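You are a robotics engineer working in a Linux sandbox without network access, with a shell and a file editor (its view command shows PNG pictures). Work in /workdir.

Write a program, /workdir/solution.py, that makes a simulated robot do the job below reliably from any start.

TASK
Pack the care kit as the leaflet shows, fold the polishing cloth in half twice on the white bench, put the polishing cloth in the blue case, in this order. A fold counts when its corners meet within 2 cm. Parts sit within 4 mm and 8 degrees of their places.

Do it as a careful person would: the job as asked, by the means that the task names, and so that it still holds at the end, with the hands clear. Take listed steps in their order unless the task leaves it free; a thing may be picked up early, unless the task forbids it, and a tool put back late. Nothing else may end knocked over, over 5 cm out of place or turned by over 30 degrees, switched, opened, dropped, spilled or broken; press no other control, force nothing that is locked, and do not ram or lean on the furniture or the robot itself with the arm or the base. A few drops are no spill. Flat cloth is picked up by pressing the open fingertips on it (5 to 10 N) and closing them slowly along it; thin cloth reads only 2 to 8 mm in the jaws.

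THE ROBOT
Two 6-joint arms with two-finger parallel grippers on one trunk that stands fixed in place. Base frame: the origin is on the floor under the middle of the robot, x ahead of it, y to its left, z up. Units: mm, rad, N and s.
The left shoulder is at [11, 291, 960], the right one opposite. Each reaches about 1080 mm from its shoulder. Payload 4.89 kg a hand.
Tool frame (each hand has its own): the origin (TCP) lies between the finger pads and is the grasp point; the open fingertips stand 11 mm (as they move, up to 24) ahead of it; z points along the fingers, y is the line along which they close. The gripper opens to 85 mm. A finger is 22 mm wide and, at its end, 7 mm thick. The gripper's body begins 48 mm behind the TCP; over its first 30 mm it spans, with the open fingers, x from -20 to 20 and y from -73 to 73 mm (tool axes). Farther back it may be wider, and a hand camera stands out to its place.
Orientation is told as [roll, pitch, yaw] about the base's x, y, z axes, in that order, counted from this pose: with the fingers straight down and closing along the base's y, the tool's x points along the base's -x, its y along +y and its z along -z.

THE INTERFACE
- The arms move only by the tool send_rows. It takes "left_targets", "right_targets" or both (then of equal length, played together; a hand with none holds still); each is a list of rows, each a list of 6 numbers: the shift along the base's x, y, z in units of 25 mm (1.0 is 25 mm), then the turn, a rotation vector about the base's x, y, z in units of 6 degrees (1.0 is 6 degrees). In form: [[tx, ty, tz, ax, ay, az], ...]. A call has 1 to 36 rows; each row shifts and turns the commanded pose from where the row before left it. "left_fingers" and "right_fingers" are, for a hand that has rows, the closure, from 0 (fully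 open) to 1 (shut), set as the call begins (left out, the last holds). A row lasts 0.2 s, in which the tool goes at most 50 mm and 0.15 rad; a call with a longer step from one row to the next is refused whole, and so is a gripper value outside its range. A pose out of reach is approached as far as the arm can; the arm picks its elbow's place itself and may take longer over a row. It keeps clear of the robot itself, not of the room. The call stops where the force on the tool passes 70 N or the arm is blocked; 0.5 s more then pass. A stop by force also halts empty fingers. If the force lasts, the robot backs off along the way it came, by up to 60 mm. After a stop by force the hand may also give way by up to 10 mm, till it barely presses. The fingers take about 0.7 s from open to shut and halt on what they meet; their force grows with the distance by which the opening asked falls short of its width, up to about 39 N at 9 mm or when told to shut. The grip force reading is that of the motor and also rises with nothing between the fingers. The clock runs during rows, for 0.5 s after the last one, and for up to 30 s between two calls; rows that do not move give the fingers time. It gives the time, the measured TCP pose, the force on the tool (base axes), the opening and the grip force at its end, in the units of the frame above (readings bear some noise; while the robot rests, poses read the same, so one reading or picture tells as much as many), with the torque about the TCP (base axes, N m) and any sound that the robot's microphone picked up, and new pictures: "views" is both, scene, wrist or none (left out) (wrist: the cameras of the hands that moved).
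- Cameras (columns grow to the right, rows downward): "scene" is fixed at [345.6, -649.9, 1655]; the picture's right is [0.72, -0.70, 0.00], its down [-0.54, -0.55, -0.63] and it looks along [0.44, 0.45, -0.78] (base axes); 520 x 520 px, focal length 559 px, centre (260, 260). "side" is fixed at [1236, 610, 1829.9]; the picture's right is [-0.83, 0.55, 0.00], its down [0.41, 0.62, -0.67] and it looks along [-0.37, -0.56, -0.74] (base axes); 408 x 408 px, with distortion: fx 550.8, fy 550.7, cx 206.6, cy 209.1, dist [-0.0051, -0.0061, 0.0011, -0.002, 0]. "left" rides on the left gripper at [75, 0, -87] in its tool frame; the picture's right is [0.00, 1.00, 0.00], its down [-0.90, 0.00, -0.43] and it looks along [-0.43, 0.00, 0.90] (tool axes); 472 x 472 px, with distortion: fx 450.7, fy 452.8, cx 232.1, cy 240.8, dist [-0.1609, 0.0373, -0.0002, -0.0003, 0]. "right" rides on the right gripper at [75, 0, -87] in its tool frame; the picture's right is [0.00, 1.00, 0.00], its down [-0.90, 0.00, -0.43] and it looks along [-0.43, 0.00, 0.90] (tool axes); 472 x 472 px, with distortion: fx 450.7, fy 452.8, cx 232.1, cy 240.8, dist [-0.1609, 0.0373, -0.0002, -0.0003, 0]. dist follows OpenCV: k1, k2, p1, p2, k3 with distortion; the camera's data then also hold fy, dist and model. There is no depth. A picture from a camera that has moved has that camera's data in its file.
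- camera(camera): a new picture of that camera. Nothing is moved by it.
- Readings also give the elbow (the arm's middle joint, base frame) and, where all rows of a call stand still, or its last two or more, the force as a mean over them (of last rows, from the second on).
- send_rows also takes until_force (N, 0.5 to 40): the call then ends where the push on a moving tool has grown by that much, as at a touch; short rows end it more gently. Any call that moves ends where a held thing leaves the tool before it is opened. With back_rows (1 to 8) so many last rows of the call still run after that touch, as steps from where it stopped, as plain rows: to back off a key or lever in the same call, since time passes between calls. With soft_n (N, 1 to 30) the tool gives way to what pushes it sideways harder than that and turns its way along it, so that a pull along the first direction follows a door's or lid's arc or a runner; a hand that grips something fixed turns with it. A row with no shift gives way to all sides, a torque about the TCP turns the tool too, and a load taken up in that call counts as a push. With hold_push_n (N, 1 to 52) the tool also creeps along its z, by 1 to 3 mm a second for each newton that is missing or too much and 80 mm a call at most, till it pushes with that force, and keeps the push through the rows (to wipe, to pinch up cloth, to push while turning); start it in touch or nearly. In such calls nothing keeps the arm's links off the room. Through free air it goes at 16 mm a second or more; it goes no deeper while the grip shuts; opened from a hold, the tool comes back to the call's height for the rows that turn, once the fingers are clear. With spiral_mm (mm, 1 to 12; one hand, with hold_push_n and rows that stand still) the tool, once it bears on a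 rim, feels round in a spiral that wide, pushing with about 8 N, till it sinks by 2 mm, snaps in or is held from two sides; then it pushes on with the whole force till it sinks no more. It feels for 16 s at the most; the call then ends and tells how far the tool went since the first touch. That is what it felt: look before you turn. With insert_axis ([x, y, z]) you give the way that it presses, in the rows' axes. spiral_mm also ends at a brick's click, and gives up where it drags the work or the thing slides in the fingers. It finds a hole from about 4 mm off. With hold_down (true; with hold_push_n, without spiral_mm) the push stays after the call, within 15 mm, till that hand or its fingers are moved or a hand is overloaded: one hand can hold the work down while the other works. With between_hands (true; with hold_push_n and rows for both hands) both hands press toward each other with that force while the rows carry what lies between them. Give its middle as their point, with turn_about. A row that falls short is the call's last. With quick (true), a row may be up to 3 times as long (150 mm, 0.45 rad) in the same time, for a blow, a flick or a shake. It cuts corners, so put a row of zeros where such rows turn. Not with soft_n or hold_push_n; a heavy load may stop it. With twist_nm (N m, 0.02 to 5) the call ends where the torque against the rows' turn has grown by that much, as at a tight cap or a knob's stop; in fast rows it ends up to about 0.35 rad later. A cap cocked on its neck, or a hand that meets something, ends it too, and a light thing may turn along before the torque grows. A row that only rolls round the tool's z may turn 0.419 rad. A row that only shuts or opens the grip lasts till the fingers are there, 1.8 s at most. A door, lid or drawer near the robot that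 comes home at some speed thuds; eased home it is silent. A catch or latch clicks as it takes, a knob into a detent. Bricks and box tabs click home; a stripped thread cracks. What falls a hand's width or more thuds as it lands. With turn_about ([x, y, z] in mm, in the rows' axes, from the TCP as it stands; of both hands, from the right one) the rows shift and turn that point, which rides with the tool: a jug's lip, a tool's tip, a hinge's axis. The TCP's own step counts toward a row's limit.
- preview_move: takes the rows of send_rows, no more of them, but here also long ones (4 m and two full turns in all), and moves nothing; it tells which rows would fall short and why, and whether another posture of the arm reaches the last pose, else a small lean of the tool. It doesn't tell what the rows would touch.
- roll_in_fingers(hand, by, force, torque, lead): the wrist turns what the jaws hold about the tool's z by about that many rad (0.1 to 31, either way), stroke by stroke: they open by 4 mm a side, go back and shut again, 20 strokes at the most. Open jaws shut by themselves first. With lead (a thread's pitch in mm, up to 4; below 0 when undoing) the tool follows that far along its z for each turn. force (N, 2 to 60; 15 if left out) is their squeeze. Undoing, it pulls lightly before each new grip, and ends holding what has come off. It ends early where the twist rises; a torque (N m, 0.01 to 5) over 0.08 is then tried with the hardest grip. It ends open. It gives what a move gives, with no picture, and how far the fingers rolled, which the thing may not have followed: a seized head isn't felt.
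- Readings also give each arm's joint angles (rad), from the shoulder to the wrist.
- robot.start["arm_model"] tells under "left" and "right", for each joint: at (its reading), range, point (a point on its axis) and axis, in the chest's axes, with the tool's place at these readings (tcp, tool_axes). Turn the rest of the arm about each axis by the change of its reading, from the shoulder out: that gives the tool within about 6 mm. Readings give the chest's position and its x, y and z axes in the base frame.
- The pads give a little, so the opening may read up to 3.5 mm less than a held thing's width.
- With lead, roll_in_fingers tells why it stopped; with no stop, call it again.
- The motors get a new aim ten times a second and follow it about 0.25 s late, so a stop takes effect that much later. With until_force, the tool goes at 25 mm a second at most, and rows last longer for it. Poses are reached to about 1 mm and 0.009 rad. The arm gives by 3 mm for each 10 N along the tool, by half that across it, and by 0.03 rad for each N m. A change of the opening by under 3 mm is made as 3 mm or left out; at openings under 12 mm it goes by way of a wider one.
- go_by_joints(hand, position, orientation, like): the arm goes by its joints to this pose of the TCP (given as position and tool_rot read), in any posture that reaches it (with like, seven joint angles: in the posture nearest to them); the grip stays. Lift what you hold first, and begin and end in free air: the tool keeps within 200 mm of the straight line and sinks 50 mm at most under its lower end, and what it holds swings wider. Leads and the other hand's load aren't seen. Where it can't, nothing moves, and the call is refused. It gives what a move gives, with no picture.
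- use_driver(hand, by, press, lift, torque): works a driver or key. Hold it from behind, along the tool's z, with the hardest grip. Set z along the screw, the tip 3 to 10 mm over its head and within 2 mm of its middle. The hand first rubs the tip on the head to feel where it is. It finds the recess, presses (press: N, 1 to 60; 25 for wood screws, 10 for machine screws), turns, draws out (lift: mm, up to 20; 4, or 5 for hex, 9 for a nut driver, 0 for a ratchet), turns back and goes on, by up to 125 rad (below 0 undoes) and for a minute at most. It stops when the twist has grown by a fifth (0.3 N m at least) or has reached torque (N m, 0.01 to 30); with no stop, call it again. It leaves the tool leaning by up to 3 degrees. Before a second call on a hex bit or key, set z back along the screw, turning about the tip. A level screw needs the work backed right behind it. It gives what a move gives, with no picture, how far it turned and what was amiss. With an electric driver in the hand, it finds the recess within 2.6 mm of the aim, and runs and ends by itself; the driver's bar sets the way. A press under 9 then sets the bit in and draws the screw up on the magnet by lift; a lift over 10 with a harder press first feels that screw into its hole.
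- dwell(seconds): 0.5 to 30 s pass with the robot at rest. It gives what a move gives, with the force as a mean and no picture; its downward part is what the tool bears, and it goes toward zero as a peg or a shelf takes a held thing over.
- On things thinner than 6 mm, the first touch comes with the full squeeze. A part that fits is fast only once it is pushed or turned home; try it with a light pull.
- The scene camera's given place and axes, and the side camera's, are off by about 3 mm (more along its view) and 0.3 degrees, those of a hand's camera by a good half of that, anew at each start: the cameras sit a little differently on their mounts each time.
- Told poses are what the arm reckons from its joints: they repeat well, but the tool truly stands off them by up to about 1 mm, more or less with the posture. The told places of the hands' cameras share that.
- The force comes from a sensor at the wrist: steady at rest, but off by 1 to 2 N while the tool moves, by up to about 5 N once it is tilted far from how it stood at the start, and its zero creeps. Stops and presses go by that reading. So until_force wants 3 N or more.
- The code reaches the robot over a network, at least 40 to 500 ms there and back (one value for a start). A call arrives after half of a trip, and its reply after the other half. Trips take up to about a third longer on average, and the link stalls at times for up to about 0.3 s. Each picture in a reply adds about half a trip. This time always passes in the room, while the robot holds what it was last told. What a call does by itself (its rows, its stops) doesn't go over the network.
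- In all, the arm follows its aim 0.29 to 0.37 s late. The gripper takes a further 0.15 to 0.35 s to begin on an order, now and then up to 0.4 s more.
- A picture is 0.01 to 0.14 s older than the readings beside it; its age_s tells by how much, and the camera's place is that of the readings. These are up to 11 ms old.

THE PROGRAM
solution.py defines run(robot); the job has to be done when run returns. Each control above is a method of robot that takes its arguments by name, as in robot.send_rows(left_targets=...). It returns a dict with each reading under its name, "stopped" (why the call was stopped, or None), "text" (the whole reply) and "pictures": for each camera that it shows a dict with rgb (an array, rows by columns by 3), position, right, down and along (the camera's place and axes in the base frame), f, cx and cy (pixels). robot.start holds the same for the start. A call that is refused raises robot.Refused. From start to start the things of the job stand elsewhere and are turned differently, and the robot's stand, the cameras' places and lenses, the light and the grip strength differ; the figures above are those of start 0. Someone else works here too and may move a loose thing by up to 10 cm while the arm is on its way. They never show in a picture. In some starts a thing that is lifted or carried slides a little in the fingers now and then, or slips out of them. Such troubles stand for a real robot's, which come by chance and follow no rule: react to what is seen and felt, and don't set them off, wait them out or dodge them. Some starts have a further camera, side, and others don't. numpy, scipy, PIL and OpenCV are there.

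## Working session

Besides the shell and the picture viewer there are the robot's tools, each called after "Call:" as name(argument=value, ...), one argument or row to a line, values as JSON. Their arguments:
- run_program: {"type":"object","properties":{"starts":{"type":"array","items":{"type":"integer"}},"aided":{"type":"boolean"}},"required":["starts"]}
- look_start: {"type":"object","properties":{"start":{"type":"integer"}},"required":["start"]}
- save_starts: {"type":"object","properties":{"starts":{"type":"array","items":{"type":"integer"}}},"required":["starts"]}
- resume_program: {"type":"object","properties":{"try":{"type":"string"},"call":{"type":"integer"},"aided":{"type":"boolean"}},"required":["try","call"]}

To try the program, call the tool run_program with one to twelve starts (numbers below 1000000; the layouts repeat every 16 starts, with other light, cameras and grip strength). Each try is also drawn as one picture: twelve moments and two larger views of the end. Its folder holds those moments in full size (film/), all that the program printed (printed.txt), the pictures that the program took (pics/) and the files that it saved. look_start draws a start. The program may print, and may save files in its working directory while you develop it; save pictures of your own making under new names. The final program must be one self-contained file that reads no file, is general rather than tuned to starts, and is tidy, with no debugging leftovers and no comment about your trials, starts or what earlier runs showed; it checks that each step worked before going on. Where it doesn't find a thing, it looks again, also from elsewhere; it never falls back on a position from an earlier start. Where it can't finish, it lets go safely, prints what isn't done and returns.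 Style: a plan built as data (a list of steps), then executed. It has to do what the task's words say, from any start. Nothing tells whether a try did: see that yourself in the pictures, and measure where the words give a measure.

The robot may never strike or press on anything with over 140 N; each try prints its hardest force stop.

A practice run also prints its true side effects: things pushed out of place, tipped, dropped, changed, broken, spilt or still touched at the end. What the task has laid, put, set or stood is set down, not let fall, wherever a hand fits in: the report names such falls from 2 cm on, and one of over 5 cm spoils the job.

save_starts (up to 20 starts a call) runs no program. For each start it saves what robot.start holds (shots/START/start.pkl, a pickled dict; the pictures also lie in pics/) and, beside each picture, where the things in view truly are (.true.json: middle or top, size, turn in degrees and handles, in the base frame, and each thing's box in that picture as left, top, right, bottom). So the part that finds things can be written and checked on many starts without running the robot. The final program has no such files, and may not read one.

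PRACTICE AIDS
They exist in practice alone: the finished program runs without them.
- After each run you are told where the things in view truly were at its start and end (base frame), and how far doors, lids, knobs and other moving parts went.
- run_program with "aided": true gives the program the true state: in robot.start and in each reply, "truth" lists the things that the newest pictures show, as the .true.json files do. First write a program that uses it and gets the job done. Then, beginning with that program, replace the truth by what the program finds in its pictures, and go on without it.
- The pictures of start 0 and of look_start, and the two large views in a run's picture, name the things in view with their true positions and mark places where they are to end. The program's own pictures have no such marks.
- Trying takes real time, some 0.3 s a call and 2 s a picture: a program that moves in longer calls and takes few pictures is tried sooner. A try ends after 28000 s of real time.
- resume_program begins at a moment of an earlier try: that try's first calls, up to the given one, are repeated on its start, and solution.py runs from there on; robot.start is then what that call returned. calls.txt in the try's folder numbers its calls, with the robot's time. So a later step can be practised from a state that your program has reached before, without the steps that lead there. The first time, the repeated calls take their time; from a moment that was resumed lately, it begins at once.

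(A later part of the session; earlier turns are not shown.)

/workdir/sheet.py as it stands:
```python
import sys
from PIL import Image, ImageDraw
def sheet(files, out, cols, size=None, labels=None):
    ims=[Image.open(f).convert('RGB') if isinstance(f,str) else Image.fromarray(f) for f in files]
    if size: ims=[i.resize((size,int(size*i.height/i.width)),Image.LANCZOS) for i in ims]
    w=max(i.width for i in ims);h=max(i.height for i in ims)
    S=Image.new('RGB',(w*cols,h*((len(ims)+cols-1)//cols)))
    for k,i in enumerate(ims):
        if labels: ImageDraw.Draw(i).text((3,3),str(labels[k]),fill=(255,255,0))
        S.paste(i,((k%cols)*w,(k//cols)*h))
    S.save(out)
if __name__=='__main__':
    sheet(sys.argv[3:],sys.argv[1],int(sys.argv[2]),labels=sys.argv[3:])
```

View /workdir/v/a.png

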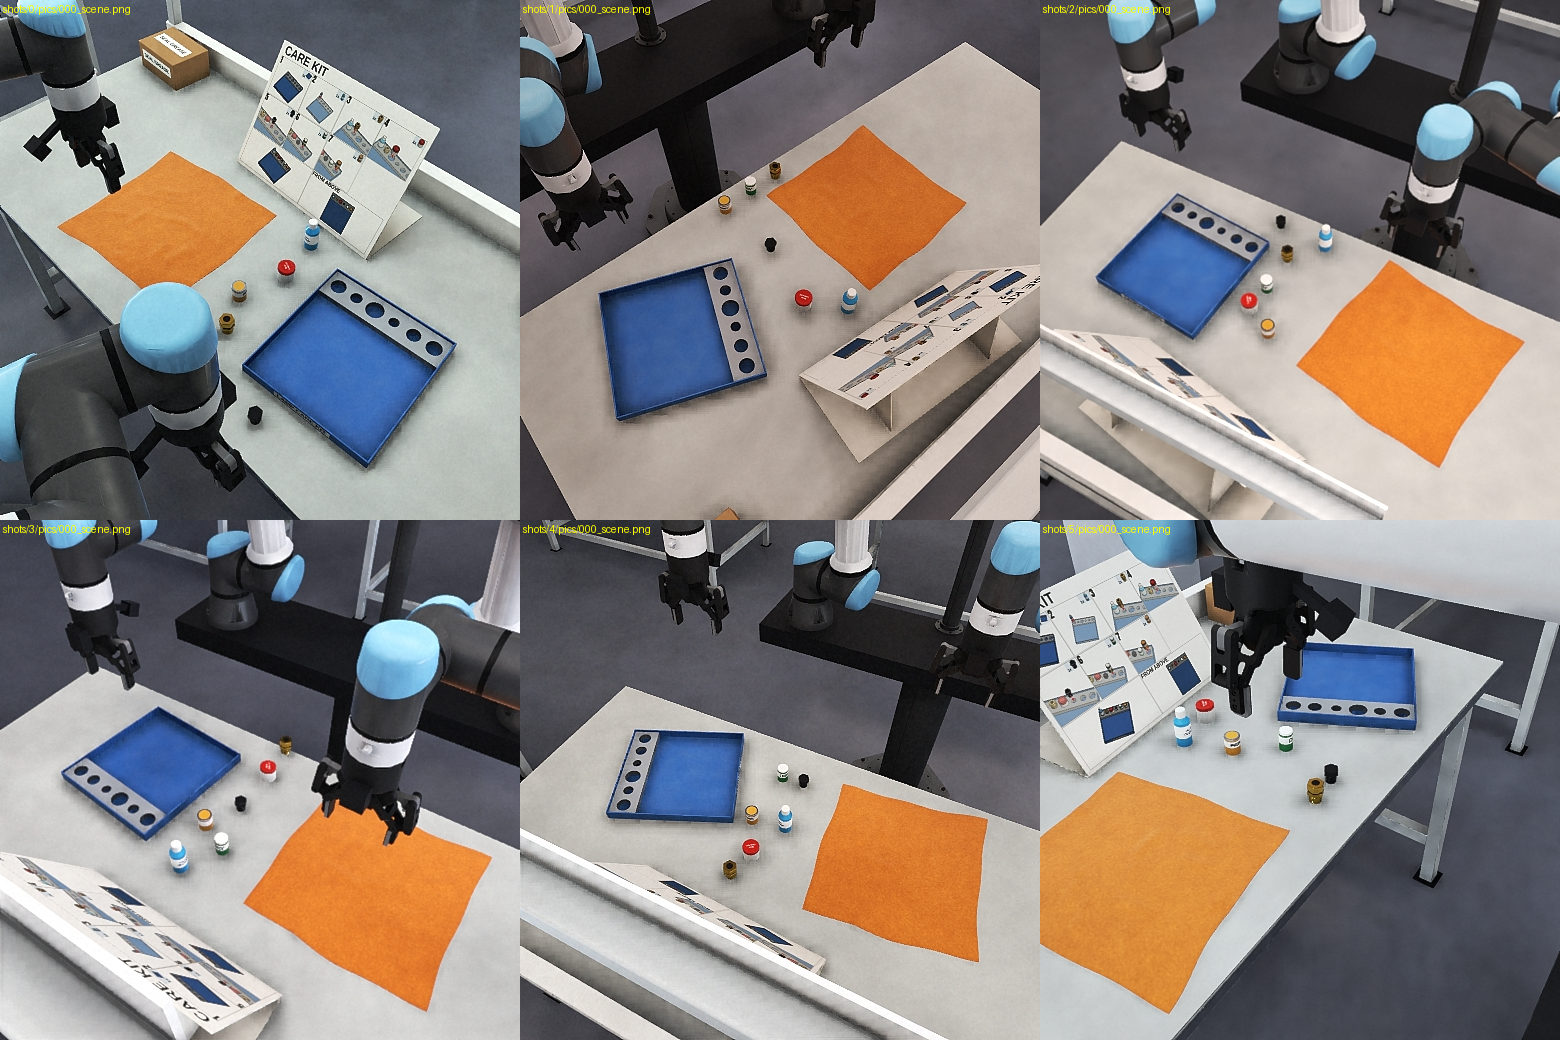

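View /workdir/v/b.png

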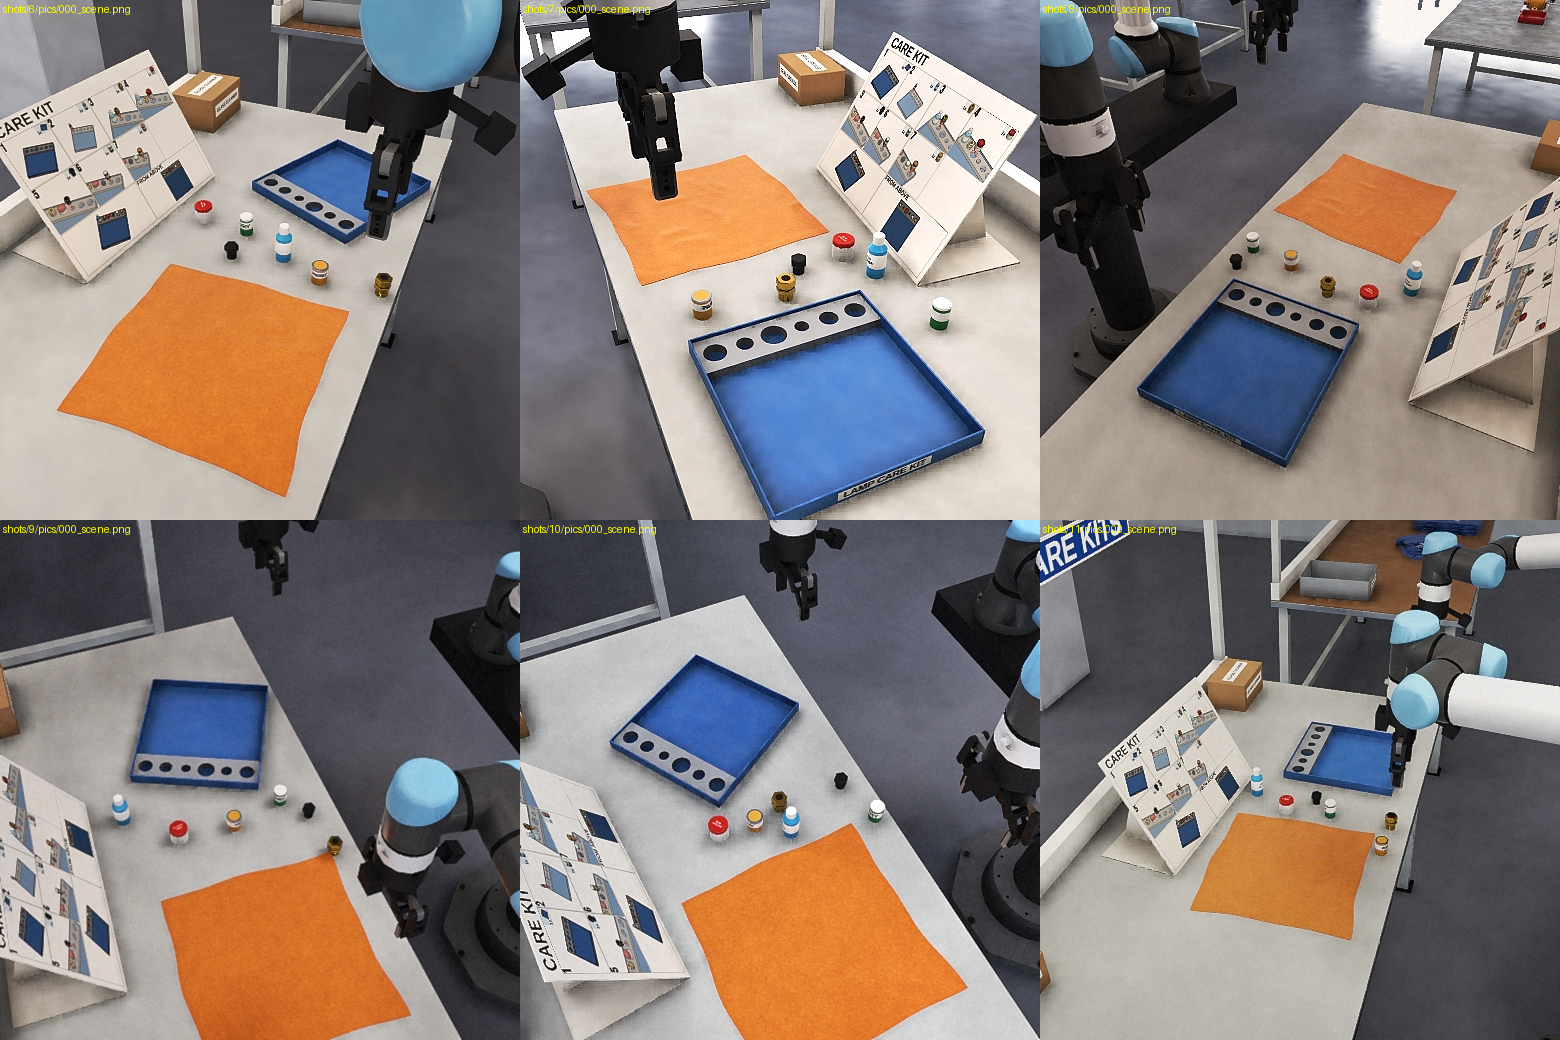

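View /workdir/v/c.png

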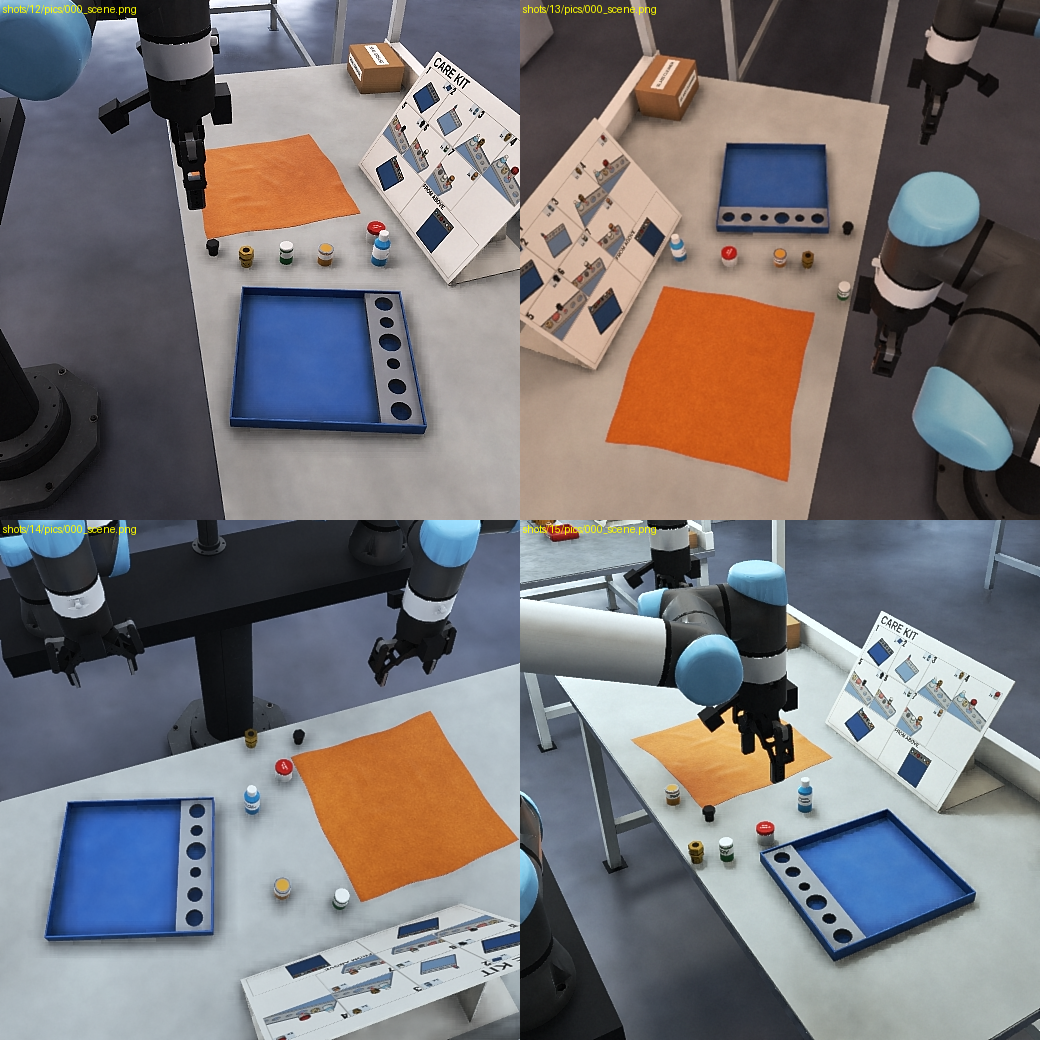

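```bash
cd /workdir; cat > lib0.py <<'E'
import numpy as np, cv2, json, pickle
from scipy.spatial.transform import Rotation as Rot
R0 = np.diag([-1.0, 1.0, -1.0])
def rot(rpy): return Rot.from_euler('xyz', rpy).as_matrix() @ R0
class B:
    def __init__(s, robot):
        s.r = robot; s.last = robot.start
        s.p = {h: np.array(robot.start[h+'_position'], float) for h in ('left','right')}
        s.R = {h: rot(robot.start[h+'_tool_rot']) for h in ('left','right')}
    def move(s, h, p, R=None, step=45, fingers=None, **kw):
        p = np.array(p, float); R = s.R[h] if R is None else R
        d = p - s.p[h]; w = Rot.from_matrix(R @ s.R[h].T).as_rotvec()
        n = int(max(1, np.ceil(np.linalg.norm(d)/step), np.ceil(np.linalg.norm(w)/0.14)))
        row = list(d/n/25) + list(np.degrees(w)/n/6)
        a = {h+'_targets': [row]*n}
        if fingers is not None: a[h+'_fingers'] = fingers
        s.last = s.r.send_rows(**a, **kw)
        s.p[h] = p; s.R[h] = R
        if s.last['stopped'] :
            print('stopped', s.last['stopped'])
            s.p[h] = np.array(s.last[h+'_position']); s.R[h] = rot(s.last[h+'_tool_rot'])
        return s.last
E
cat > e1.py <<'E'
def run(robot):
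    b = B(robot)
    T = {t['name']: t for t in robot.start['truth']} if isinstance(robot.start['truth'], list) else {t['name']: t for t in robot.start['truth']['things']}
    print(robot.start['truth'])
    bx, by, _ = T['white bench']['top']
    b.move('left', [bx-150, by+0, 1050], rot([0,-0.6,0]), views='wrist')
    print(b.last['text'])
    T.update({t['name']: t for t in b.last['truth']})
    print(T.get('leaflet'))
    L = np.array(T['leaflet']['centre'])
    R = rot([0,-0.65,0])
    cam = np.array([75,0,-87.]); look = R@np.array([-0.43,0,0.9])
    for dy,dz,d in [(0,-60,420),(100,10,230),(-100,10,230),(100,-80,230),(-100,-80,230)]:
        c = L+[-20+dz*.5,dy,dz]-look*d
        b.move('left', c-R@cam, R, views='wrist')
    b.move('left', [500,400,1050], rot([0,0,0]))
    C = np.array(T['care case']['centre'])
    b.move('right', [C[0]-30,C[1],1000], rot([0,0.3,0]), views='both')
    b.move('right', [C[0]-30,-150,1000], rot([0,0.3,0]), views='both')
E
cat lib0.py e1.py > solution.py
```

```text
(no output)
```

Call:
run_program(
  starts=[0,1],
  aided=true,
)

```text
start 0: the program ran to its end; ended at 20 s after 9 calls; force stops 0; side effects: none; picture: runs/002_start0/film.png
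truly, at the start (base frame, mm): care case middle [815.0, -401.0, 752.0], turned -85.0 degrees; glass cleaner bottle middle [970.0, -164.0, 778.0], turned -120.0 degrees; brass gland middle [699.0, -196.0, 759.0], turned -137.0 degrees; grease tub middle [870.0, -186.0, 758.0], turned 66.0 degrees; stopping plug middle [612.0, -363.0, 754.0], turned 4.0 degrees; drying capsule middle [622.0, -228.0, 761.0], turned 98.0 degrees; touch-up paint pot middle [768.0, -155.0, 758.0], turned 46.0 degrees; polishing cloth middle [798.0, 104.0, 741.0], its own corners [[606.0, 265.0, 741.0], [640.0, -77.0, 741.0], [980.0, -50.0, 741.0], [947.0, 291.0, 741.0]], 100% lying open; white bench top [907.0, -50.0, 740.0], turned -90.0 degrees; blue case top [784.0, -404.0, 744.0], turned -85.0 degrees
truly, at the end (base frame, mm): care case middle [815.0, -401.0, 752.0], turned -85.0 degrees; glass cleaner bottle middle [970.0, -164.0, 778.0], turned -120.0 degrees; brass gland middle [699.0, -196.0, 759.0], turned -137.0 degrees; grease tub middle [870.0, -186.0, 758.0], turned 66.0 degrees; stopping plug middle [612.0, -363.0, 754.0], turned 4.0 degrees; drying capsule middle [622.0, -228.0, 761.0], turned 98.0 degrees; touch-up paint pot middle [768.0, -155.0, 758.0], turned 46.0 degrees; polishing cloth middle [798.0, 104.0, 741.0], its own corners [[606.0, 265.0, 741.0], [640.0, -77.0, 741.0], [980.0, -50.0, 741.0], [947.0, 291.0, 741.0]], 100% lying open; white bench top [907.0, -50.0, 740.0], turned -90.0 degrees; blue case top [784.0, -404.0, 744.0], turned -85.0 degrees; leaflet middle [1125.0, -67.0, 873.0], turned -93.0 degrees
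[{'name': 'care case', 'centre': [815.0, -401.0, 752.0], 'size': [270.0, 290.0, 24.0], 'yaw': -85.0, 'tilt': 0, 'foot_top_z': [740.0, 764.0]}, {'name': 'glass cleaner bottle', 'centre': [970.0, -164.0, 778.0], 'size': [30.0, 30.0, 76.0], 'yaw': -120.0, 'tilt': 0, 'foot_top_z': [740.0, 816.0]}, {'name': 'brass gland', 'centre': [699.0, -196.0, 759.0], 'size': [26.0, 30.0, 38.0], 'yaw': -137.0, 'tilt': 0, 'foot_top_z': [740.0, 778.0]}, {'name': 'grease tub', 'centre': [870.0, -186.0, 758.0], 'size': [36.0, 36.0, 36.0], 'yaw': 66.0, 'tilt': 0, 'foot_top_z': [740.0, 776.0]}, {'name': 'stopping plug', 'centre': [612.0, -363.0, 754.0], 'size': [23.0, 27.0, 29.0], 'yaw': 4.0, 'tilt': 0, 'foot_top_z': [740.0, 769.0]}, {'name': 'drying capsule', 'centre': [622.0, -228.0, 761.0], 'size': [26.0, 26.0, 42.0], 'yaw': 98.0, 'tilt': 0, 'foot_top_z': [740.0, 782.0]}, {'name': 'touch-up paint pot', 'centre': [768.0, -155.0, 758.0], 'size': [30.0, 30.0, 36.0], 'yaw': 46.0, 'tilt': 0, 'foot_top_z': [740.0, 776.0]}, {'name': 'polishing cloth', 'centre': [798.0, 104.0, 741.0], 'corners': [[980.0, -50.0, 741.0], [947.0, 291.0, 741.0], [606.0, 265.0, 741.0], [640.0, -77.0, 741.0]], 'top_z': 743.0, 'own_corners': [[606.0, 265.0, 741.0], [640.0, -77.0, 741.0], [980.0, -50.0, 741.0], [947.0, 291.0, 741.0]], 'lies_open': 1.0}, {'name': 'white bench', 'top': [907.0, -50.0, 740.0], 'size': [1490.0, 704.0], 'yaw': -90.0}, {'name': 'blue case', 'top': [784.0, -404.0, 744.0], 'size': [262.0, 220.0], 'yaw': -85.0}]
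time_s: 1.6
left_position: [756.9, -50.6, 1050.9]
left_tool_rot: [0.003, -0.593, 0.0]
left_force: [0.1, 1.1, 0.8]
left_moment: [-0.17, 0.08, -0.1]
left_gripper_width: 85.1
left_gripper_force: 0.2
left_joint angles: [0.515, 0.644, 0.0, 1.182, 2.354, 1.852, 0.438]
left_elbow: [279.0, 289.1, 1299.9]
right_position: [464.2, -417.9, 982.6]
right_tool_rot: [0.0, 0.0, 0.0]
right_force: [-0.6, 0.2, -0.4]
right_moment: [-0.02, -0.12, 0.0]
right_gripper_width: 85.1
right_gripper_force: 0.1
right_joint angles: [-0.332, -0.188, 0.0, 2.159, 1.972, 1.573, -0.333]
right_elbow: [-13.1, -387.1, 1378.1]
left joints allow a turn about the tool's z of: [3.491, -2.618]
chest position: [-0.2, -0.1, 960.1]
chest axes: [[1.0, 0.0, 0.0001], [0.0, 1.0, 0.0], [-0.0001, 0.0, 1.0]]
{'name': 'leaflet', 'centre': [1125.0, -67.0, 873.0], 'size': [420.0, 193.0, 265.0], 'yaw': -93.0, 'tilt': 0, 'foot_top_z': [740.0, 1005.0]}

start 1: the program ran to its end; ended at 21 s after 9 calls; force stops 0; side effects: none; picture: runs/002_start1/film.png
truly, at the start (base frame, mm): care case middle [697.0, -424.0, 752.0], turned -22.0 degrees; glass cleaner bottle middle [867.0, -116.0, 778.0], turned -82.0 degrees; brass gland middle [492.0, -12.0, 759.0], turned 122.0 degrees; grease tub middle [801.0, -184.0, 758.0], turned -148.0 degrees; stopping plug middle [649.0, -151.0, 754.0], turned -33.0 degrees; drying capsule middle [492.0, -87.0, 761.0], turned 12.0 degrees; touch-up paint pot middle [497.0, -166.0, 758.0], turned 34.0 degrees; polishing cloth middle [690.0, 109.0, 741.0], its own corners [[504.0, 276.0, 741.0], [526.0, -67.0, 741.0], [867.0, -51.0, 741.0], [845.0, 292.0, 741.0]], 100% lying open; white bench top [807.0, 0.0, 740.0], turned -90.0 degrees; blue case top [685.0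, -453.0, 744.0], turned -22.0 degrees
truly, at the end (base frame, mm): care case middle [697.0, -424.0, 752.0], turned -22.0 degrees; glass cleaner bottle middle [867.0, -116.0, 778.0], turned -82.0 degrees; brass gland middle [492.0, -12.0, 759.0], turned 122.0 degrees; grease tub middle [801.0, -184.0, 758.0], turned -148.0 degrees; stopping plug middle [649.0, -151.0, 754.0], turned -33.0 degrees; drying capsule middle [492.0, -87.0, 761.0], turned 12.0 degrees; touch-up paint pot middle [497.0, -166.0, 758.0], turned 34.0 degrees; polishing cloth middle [690.0, 109.0, 741.0], its own corners [[504.0, 276.0, 741.0], [526.0, -67.0, 741.0], [867.0, -51.0, 741.0], [845.0, 292.0, 741.0]], 100% lying open; white bench top [807.0, 0.0, 740.0], turned -90.0 degrees; blue case top [685.0, -453.0, 744.0], turned -22.0 degrees; leaflet middle [1029.0, -92.0, 873.0], turned -95.0 degrees
[{'name': 'care case', 'centre': [697.0, -424.0, 752.0], 'size': [270.0, 290.0, 24.0], 'yaw': -22.0, 'tilt': 0, 'foot_top_z': [740.0, 764.0]}, {'name': 'glass cleaner bottle', 'centre': [867.0, -116.0, 778.0], 'size': [30.0, 30.0, 76.0], 'yaw': -82.0, 'tilt': 0, 'foot_top_z': [740.0, 816.0]}, {'name': 'brass gland', 'centre': [492.0, -12.0, 759.0], 'size': [26.0, 30.0, 38.0], 'yaw': 122.0, 'tilt': 0, 'foot_top_z': [740.0, 778.0]}, {'name': 'grease tub', 'centre': [801.0, -184.0, 758.0], 'size': [36.0, 36.0, 36.0], 'yaw': -148.0, 'tilt': 0, 'foot_top_z': [740.0, 776.0]}, {'name': 'stopping plug', 'centre': [649.0, -151.0, 754.0], 'size': [23.0, 27.0, 29.0], 'yaw': -33.0, 'tilt': 0, 'foot_top_z': [740.0, 769.0]}, {'name': 'drying capsule', 'centre': [492.0, -87.0, 761.0], 'size': [26.0, 26.0, 42.0], 'yaw': 12.0, 'tilt': 0, 'foot_top_z': [740.0, 782.0]}, {'name': 'touch-up paint pot', 'centre':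 [497.0, -166.0, 758.0], 'size': [30.0, 30.0, 36.0], 'yaw': 34.0, 'tilt': 0, 'foot_top_z': [740.0, 776.0]}, {'name': 'polishing cloth', 'centre': [690.0, 109.0, 741.0], 'corners': [[867.0, -51.0, 741.0], [845.0, 292.0, 741.0], [504.0, 276.0, 741.0], [526.0, -67.0, 741.0]], 'top_z': 743.0, 'own_corners': [[504.0, 276.0, 741.0], [526.0, -67.0, 741.0], [867.0, -51.0, 741.0], [845.0, 292.0, 741.0]], 'lies_open': 1.0}, {'name': 'white bench', 'top': [807.0, 0.0, 740.0], 'size': [1490.0, 704.0], 'yaw': -90.0}, {'name': 'blue case', 'top': [685.0, -453.0, 744.0], 'size': [262.0, 220.0], 'yaw': -22.0}]
time_s: 1.8
left_position: [656.5, -0.2, 1050.7]
left_tool_rot: [0.0, -0.6, 0.002]
left_force: [-1.0, 0.1, 0.4]
left_moment: [0.03, -0.09, 0.0]
left_gripper_width: 85.3
left_gripper_force: 0.0
left_joint angles: [0.524, 0.391, 0.0, 1.583, 2.506, 1.859, 0.447]
left_elbow: [196.9, 332.8, 1353.1]
right_position: [546.6, -447.2, 978.2]
right_tool_rot: [0.0, 0.0, 0.0]
right_force: [0.2, -0.1, -0.2]
right_moment: [0.02, 0.02, 0.01]
right_gripper_width: 85.3
right_gripper_force: 0.1
right_joint angles: [-0.333, 0.03, 0.0, 1.974, 2.004, 1.571, -0.335]
right_elbow: [73.9, -418.0, 1384.9]
left joints allow a turn about the tool's z of: [3.491, -2.618]
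chest position: [-0.0, 0.0, 960.0]
chest axes: [[1.0, 0.0, 0.0], [0.0, 1.0, 0.0], [0.0, 0.0, 1.0]]
{'name': 'leaflet', 'centre': [1029.0, -92.0, 873.0], 'size': [420.0, 193.0, 265.0], 'yaw': -95.0, 'tilt': 0, 'foot_top_z': [740.0, 1005.0]}
```

```bash
cd /workdir; ls runs/002_start0 runs/002_start0/pics; cat runs/002_start0/calls.txt; python3 - <<'E'
import glob
from sheet import sheet
from PIL import Image
import numpy as np
for s in (0,1):
    f=sorted(glob.glob(f'runs/002_start{s}/pics/*left.png'))
    print(f)
    f=[x for x in f if '000_' not in x]
    sheet([np.array(Image.open(x).convert('RGB'))[::-1,::-1].copy() for x in f[:6]],f'v/l{s}.png',3,size=660)
E
```

```text
runs/002_start0:
calls.txt
film
film.png
pics
printed.txt
solution.py

runs/002_start0/pics:
000_left.json
000_left.png
000_right.json
000_right.png
000_scene.json
000_scene.png
000_side.json
000_side.png
001_left.json
001_left.png
002_left.json
002_left.png
003_left.json
003_left.png
005_left.json
005_left.png
006_left.json
006_left.png
007_left.json
007_left.png
010_right.json
010_right.png
010_scene.json
010_scene.png
011_right.json
011_right.png
011_scene.json
011_scene.png
1 1.6 s send_rows
2 3.1 s send_rows
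3 5.2 s send_rows
4 6.1 s send_rows
5 7.9 s send_rows
6 10.4 s send_rows
7 15.3 s send_rows
8 17.5 s send_rows
9 19.4 s send_rows
['runs/002_start0/pics/000_left.png', 'runs/002_start0/pics/001_left.png', 'runs/002_start0/pics/002_left.png', 'runs/002_start0/pics/003_left.png', 'runs/002_start0/pics/005_left.png', 'runs/002_start0/pics/006_left.png', 'runs/002_start0/pics/007_left.png']
['runs/002_start1/pics/000_left.png', 'runs/002_start1/pics/001_left.png', 'runs/002_start1/pics/002_left.png', 'runs/002_start1/pics/003_left.png', 'runs/002_start1/pics/005_left.png', 'runs/002_start1/pics/006_left.png', 'runs/002_start1/pics/007_left.png']
```

View /workdir/v/l0.png

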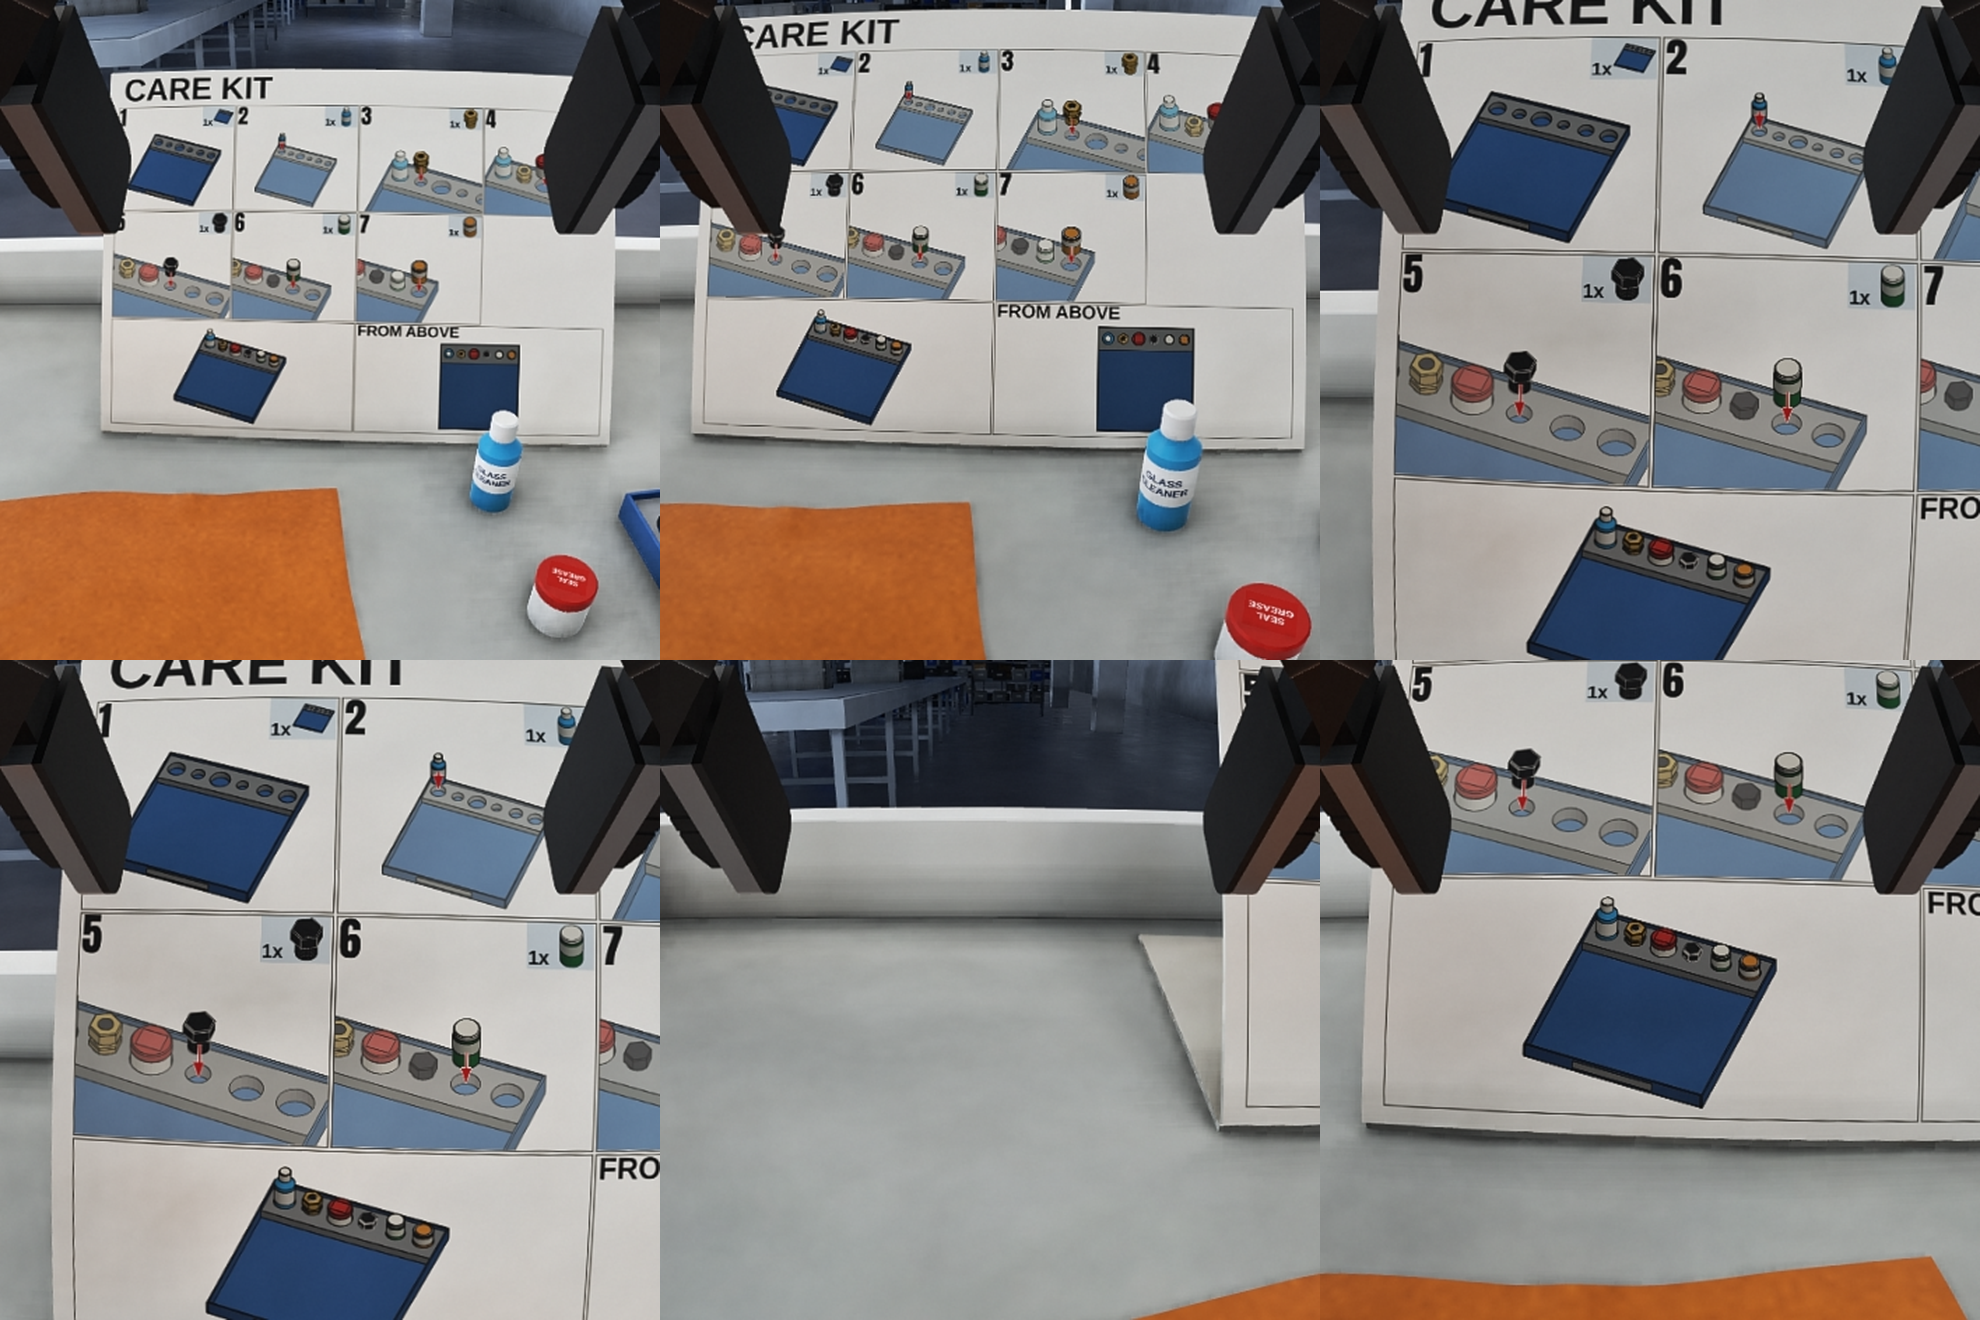

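View /workdir/v/l1.png

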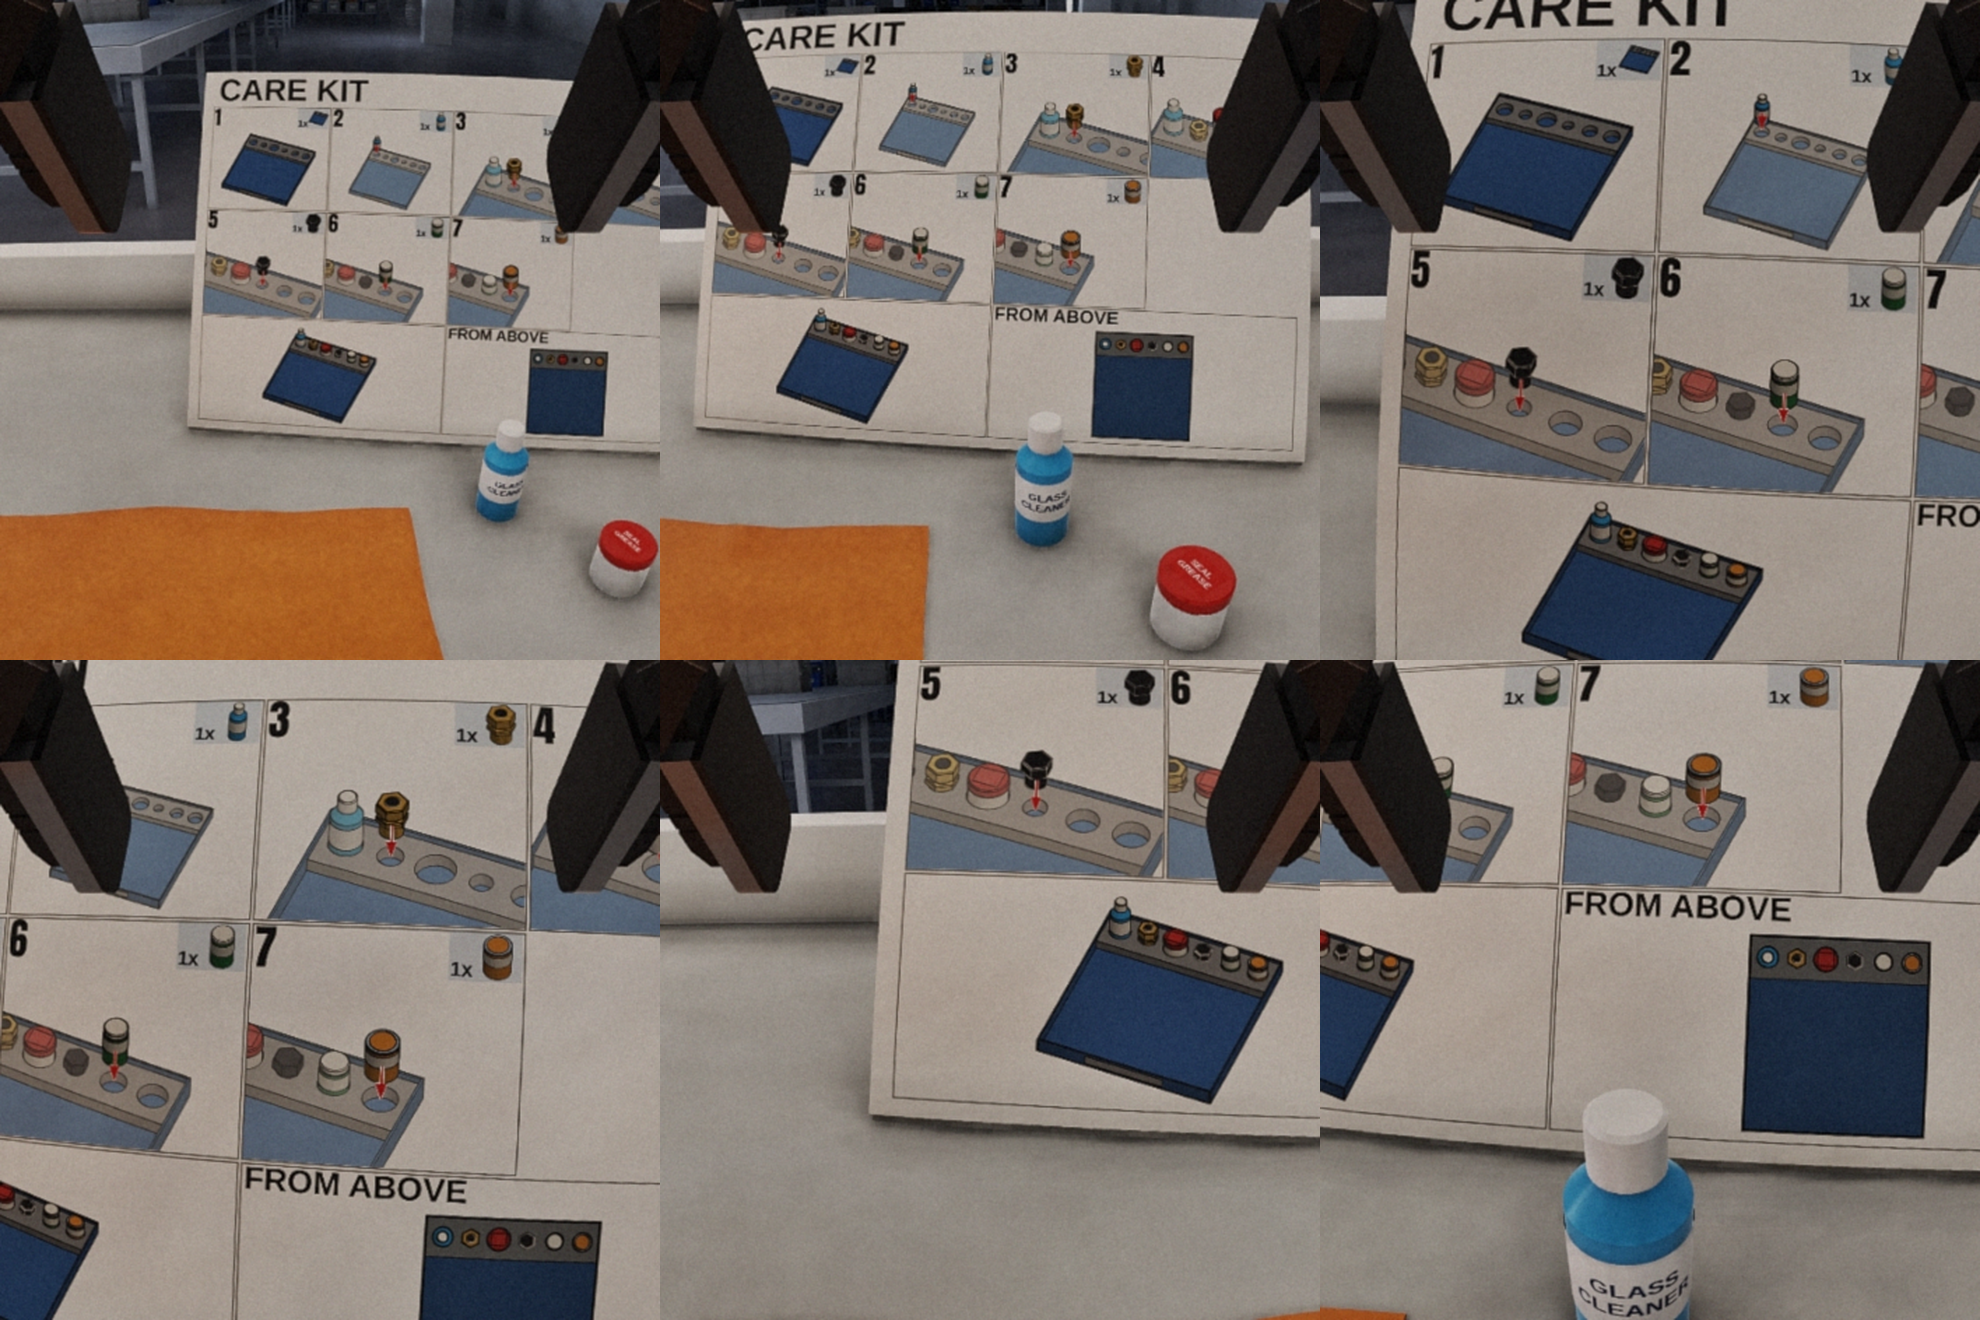

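```bash
cd /workdir; python3 - <<'E'
import glob
from sheet import sheet
from PIL import Image
import numpy as np
f=[f'runs/002_start{s}/pics/{k}_right.png' for s in (0,1) for k in ('010','011')]
sheet(f,'v/a.png',2,size=800)
a=Image.open('runs/002_start1/pics/007_left.png').rotate(180).crop((290,185,450,245)).resize((1440,540),Image.LANCZOS); a.save('v/b.png')
E
```

```text
(no output)
```

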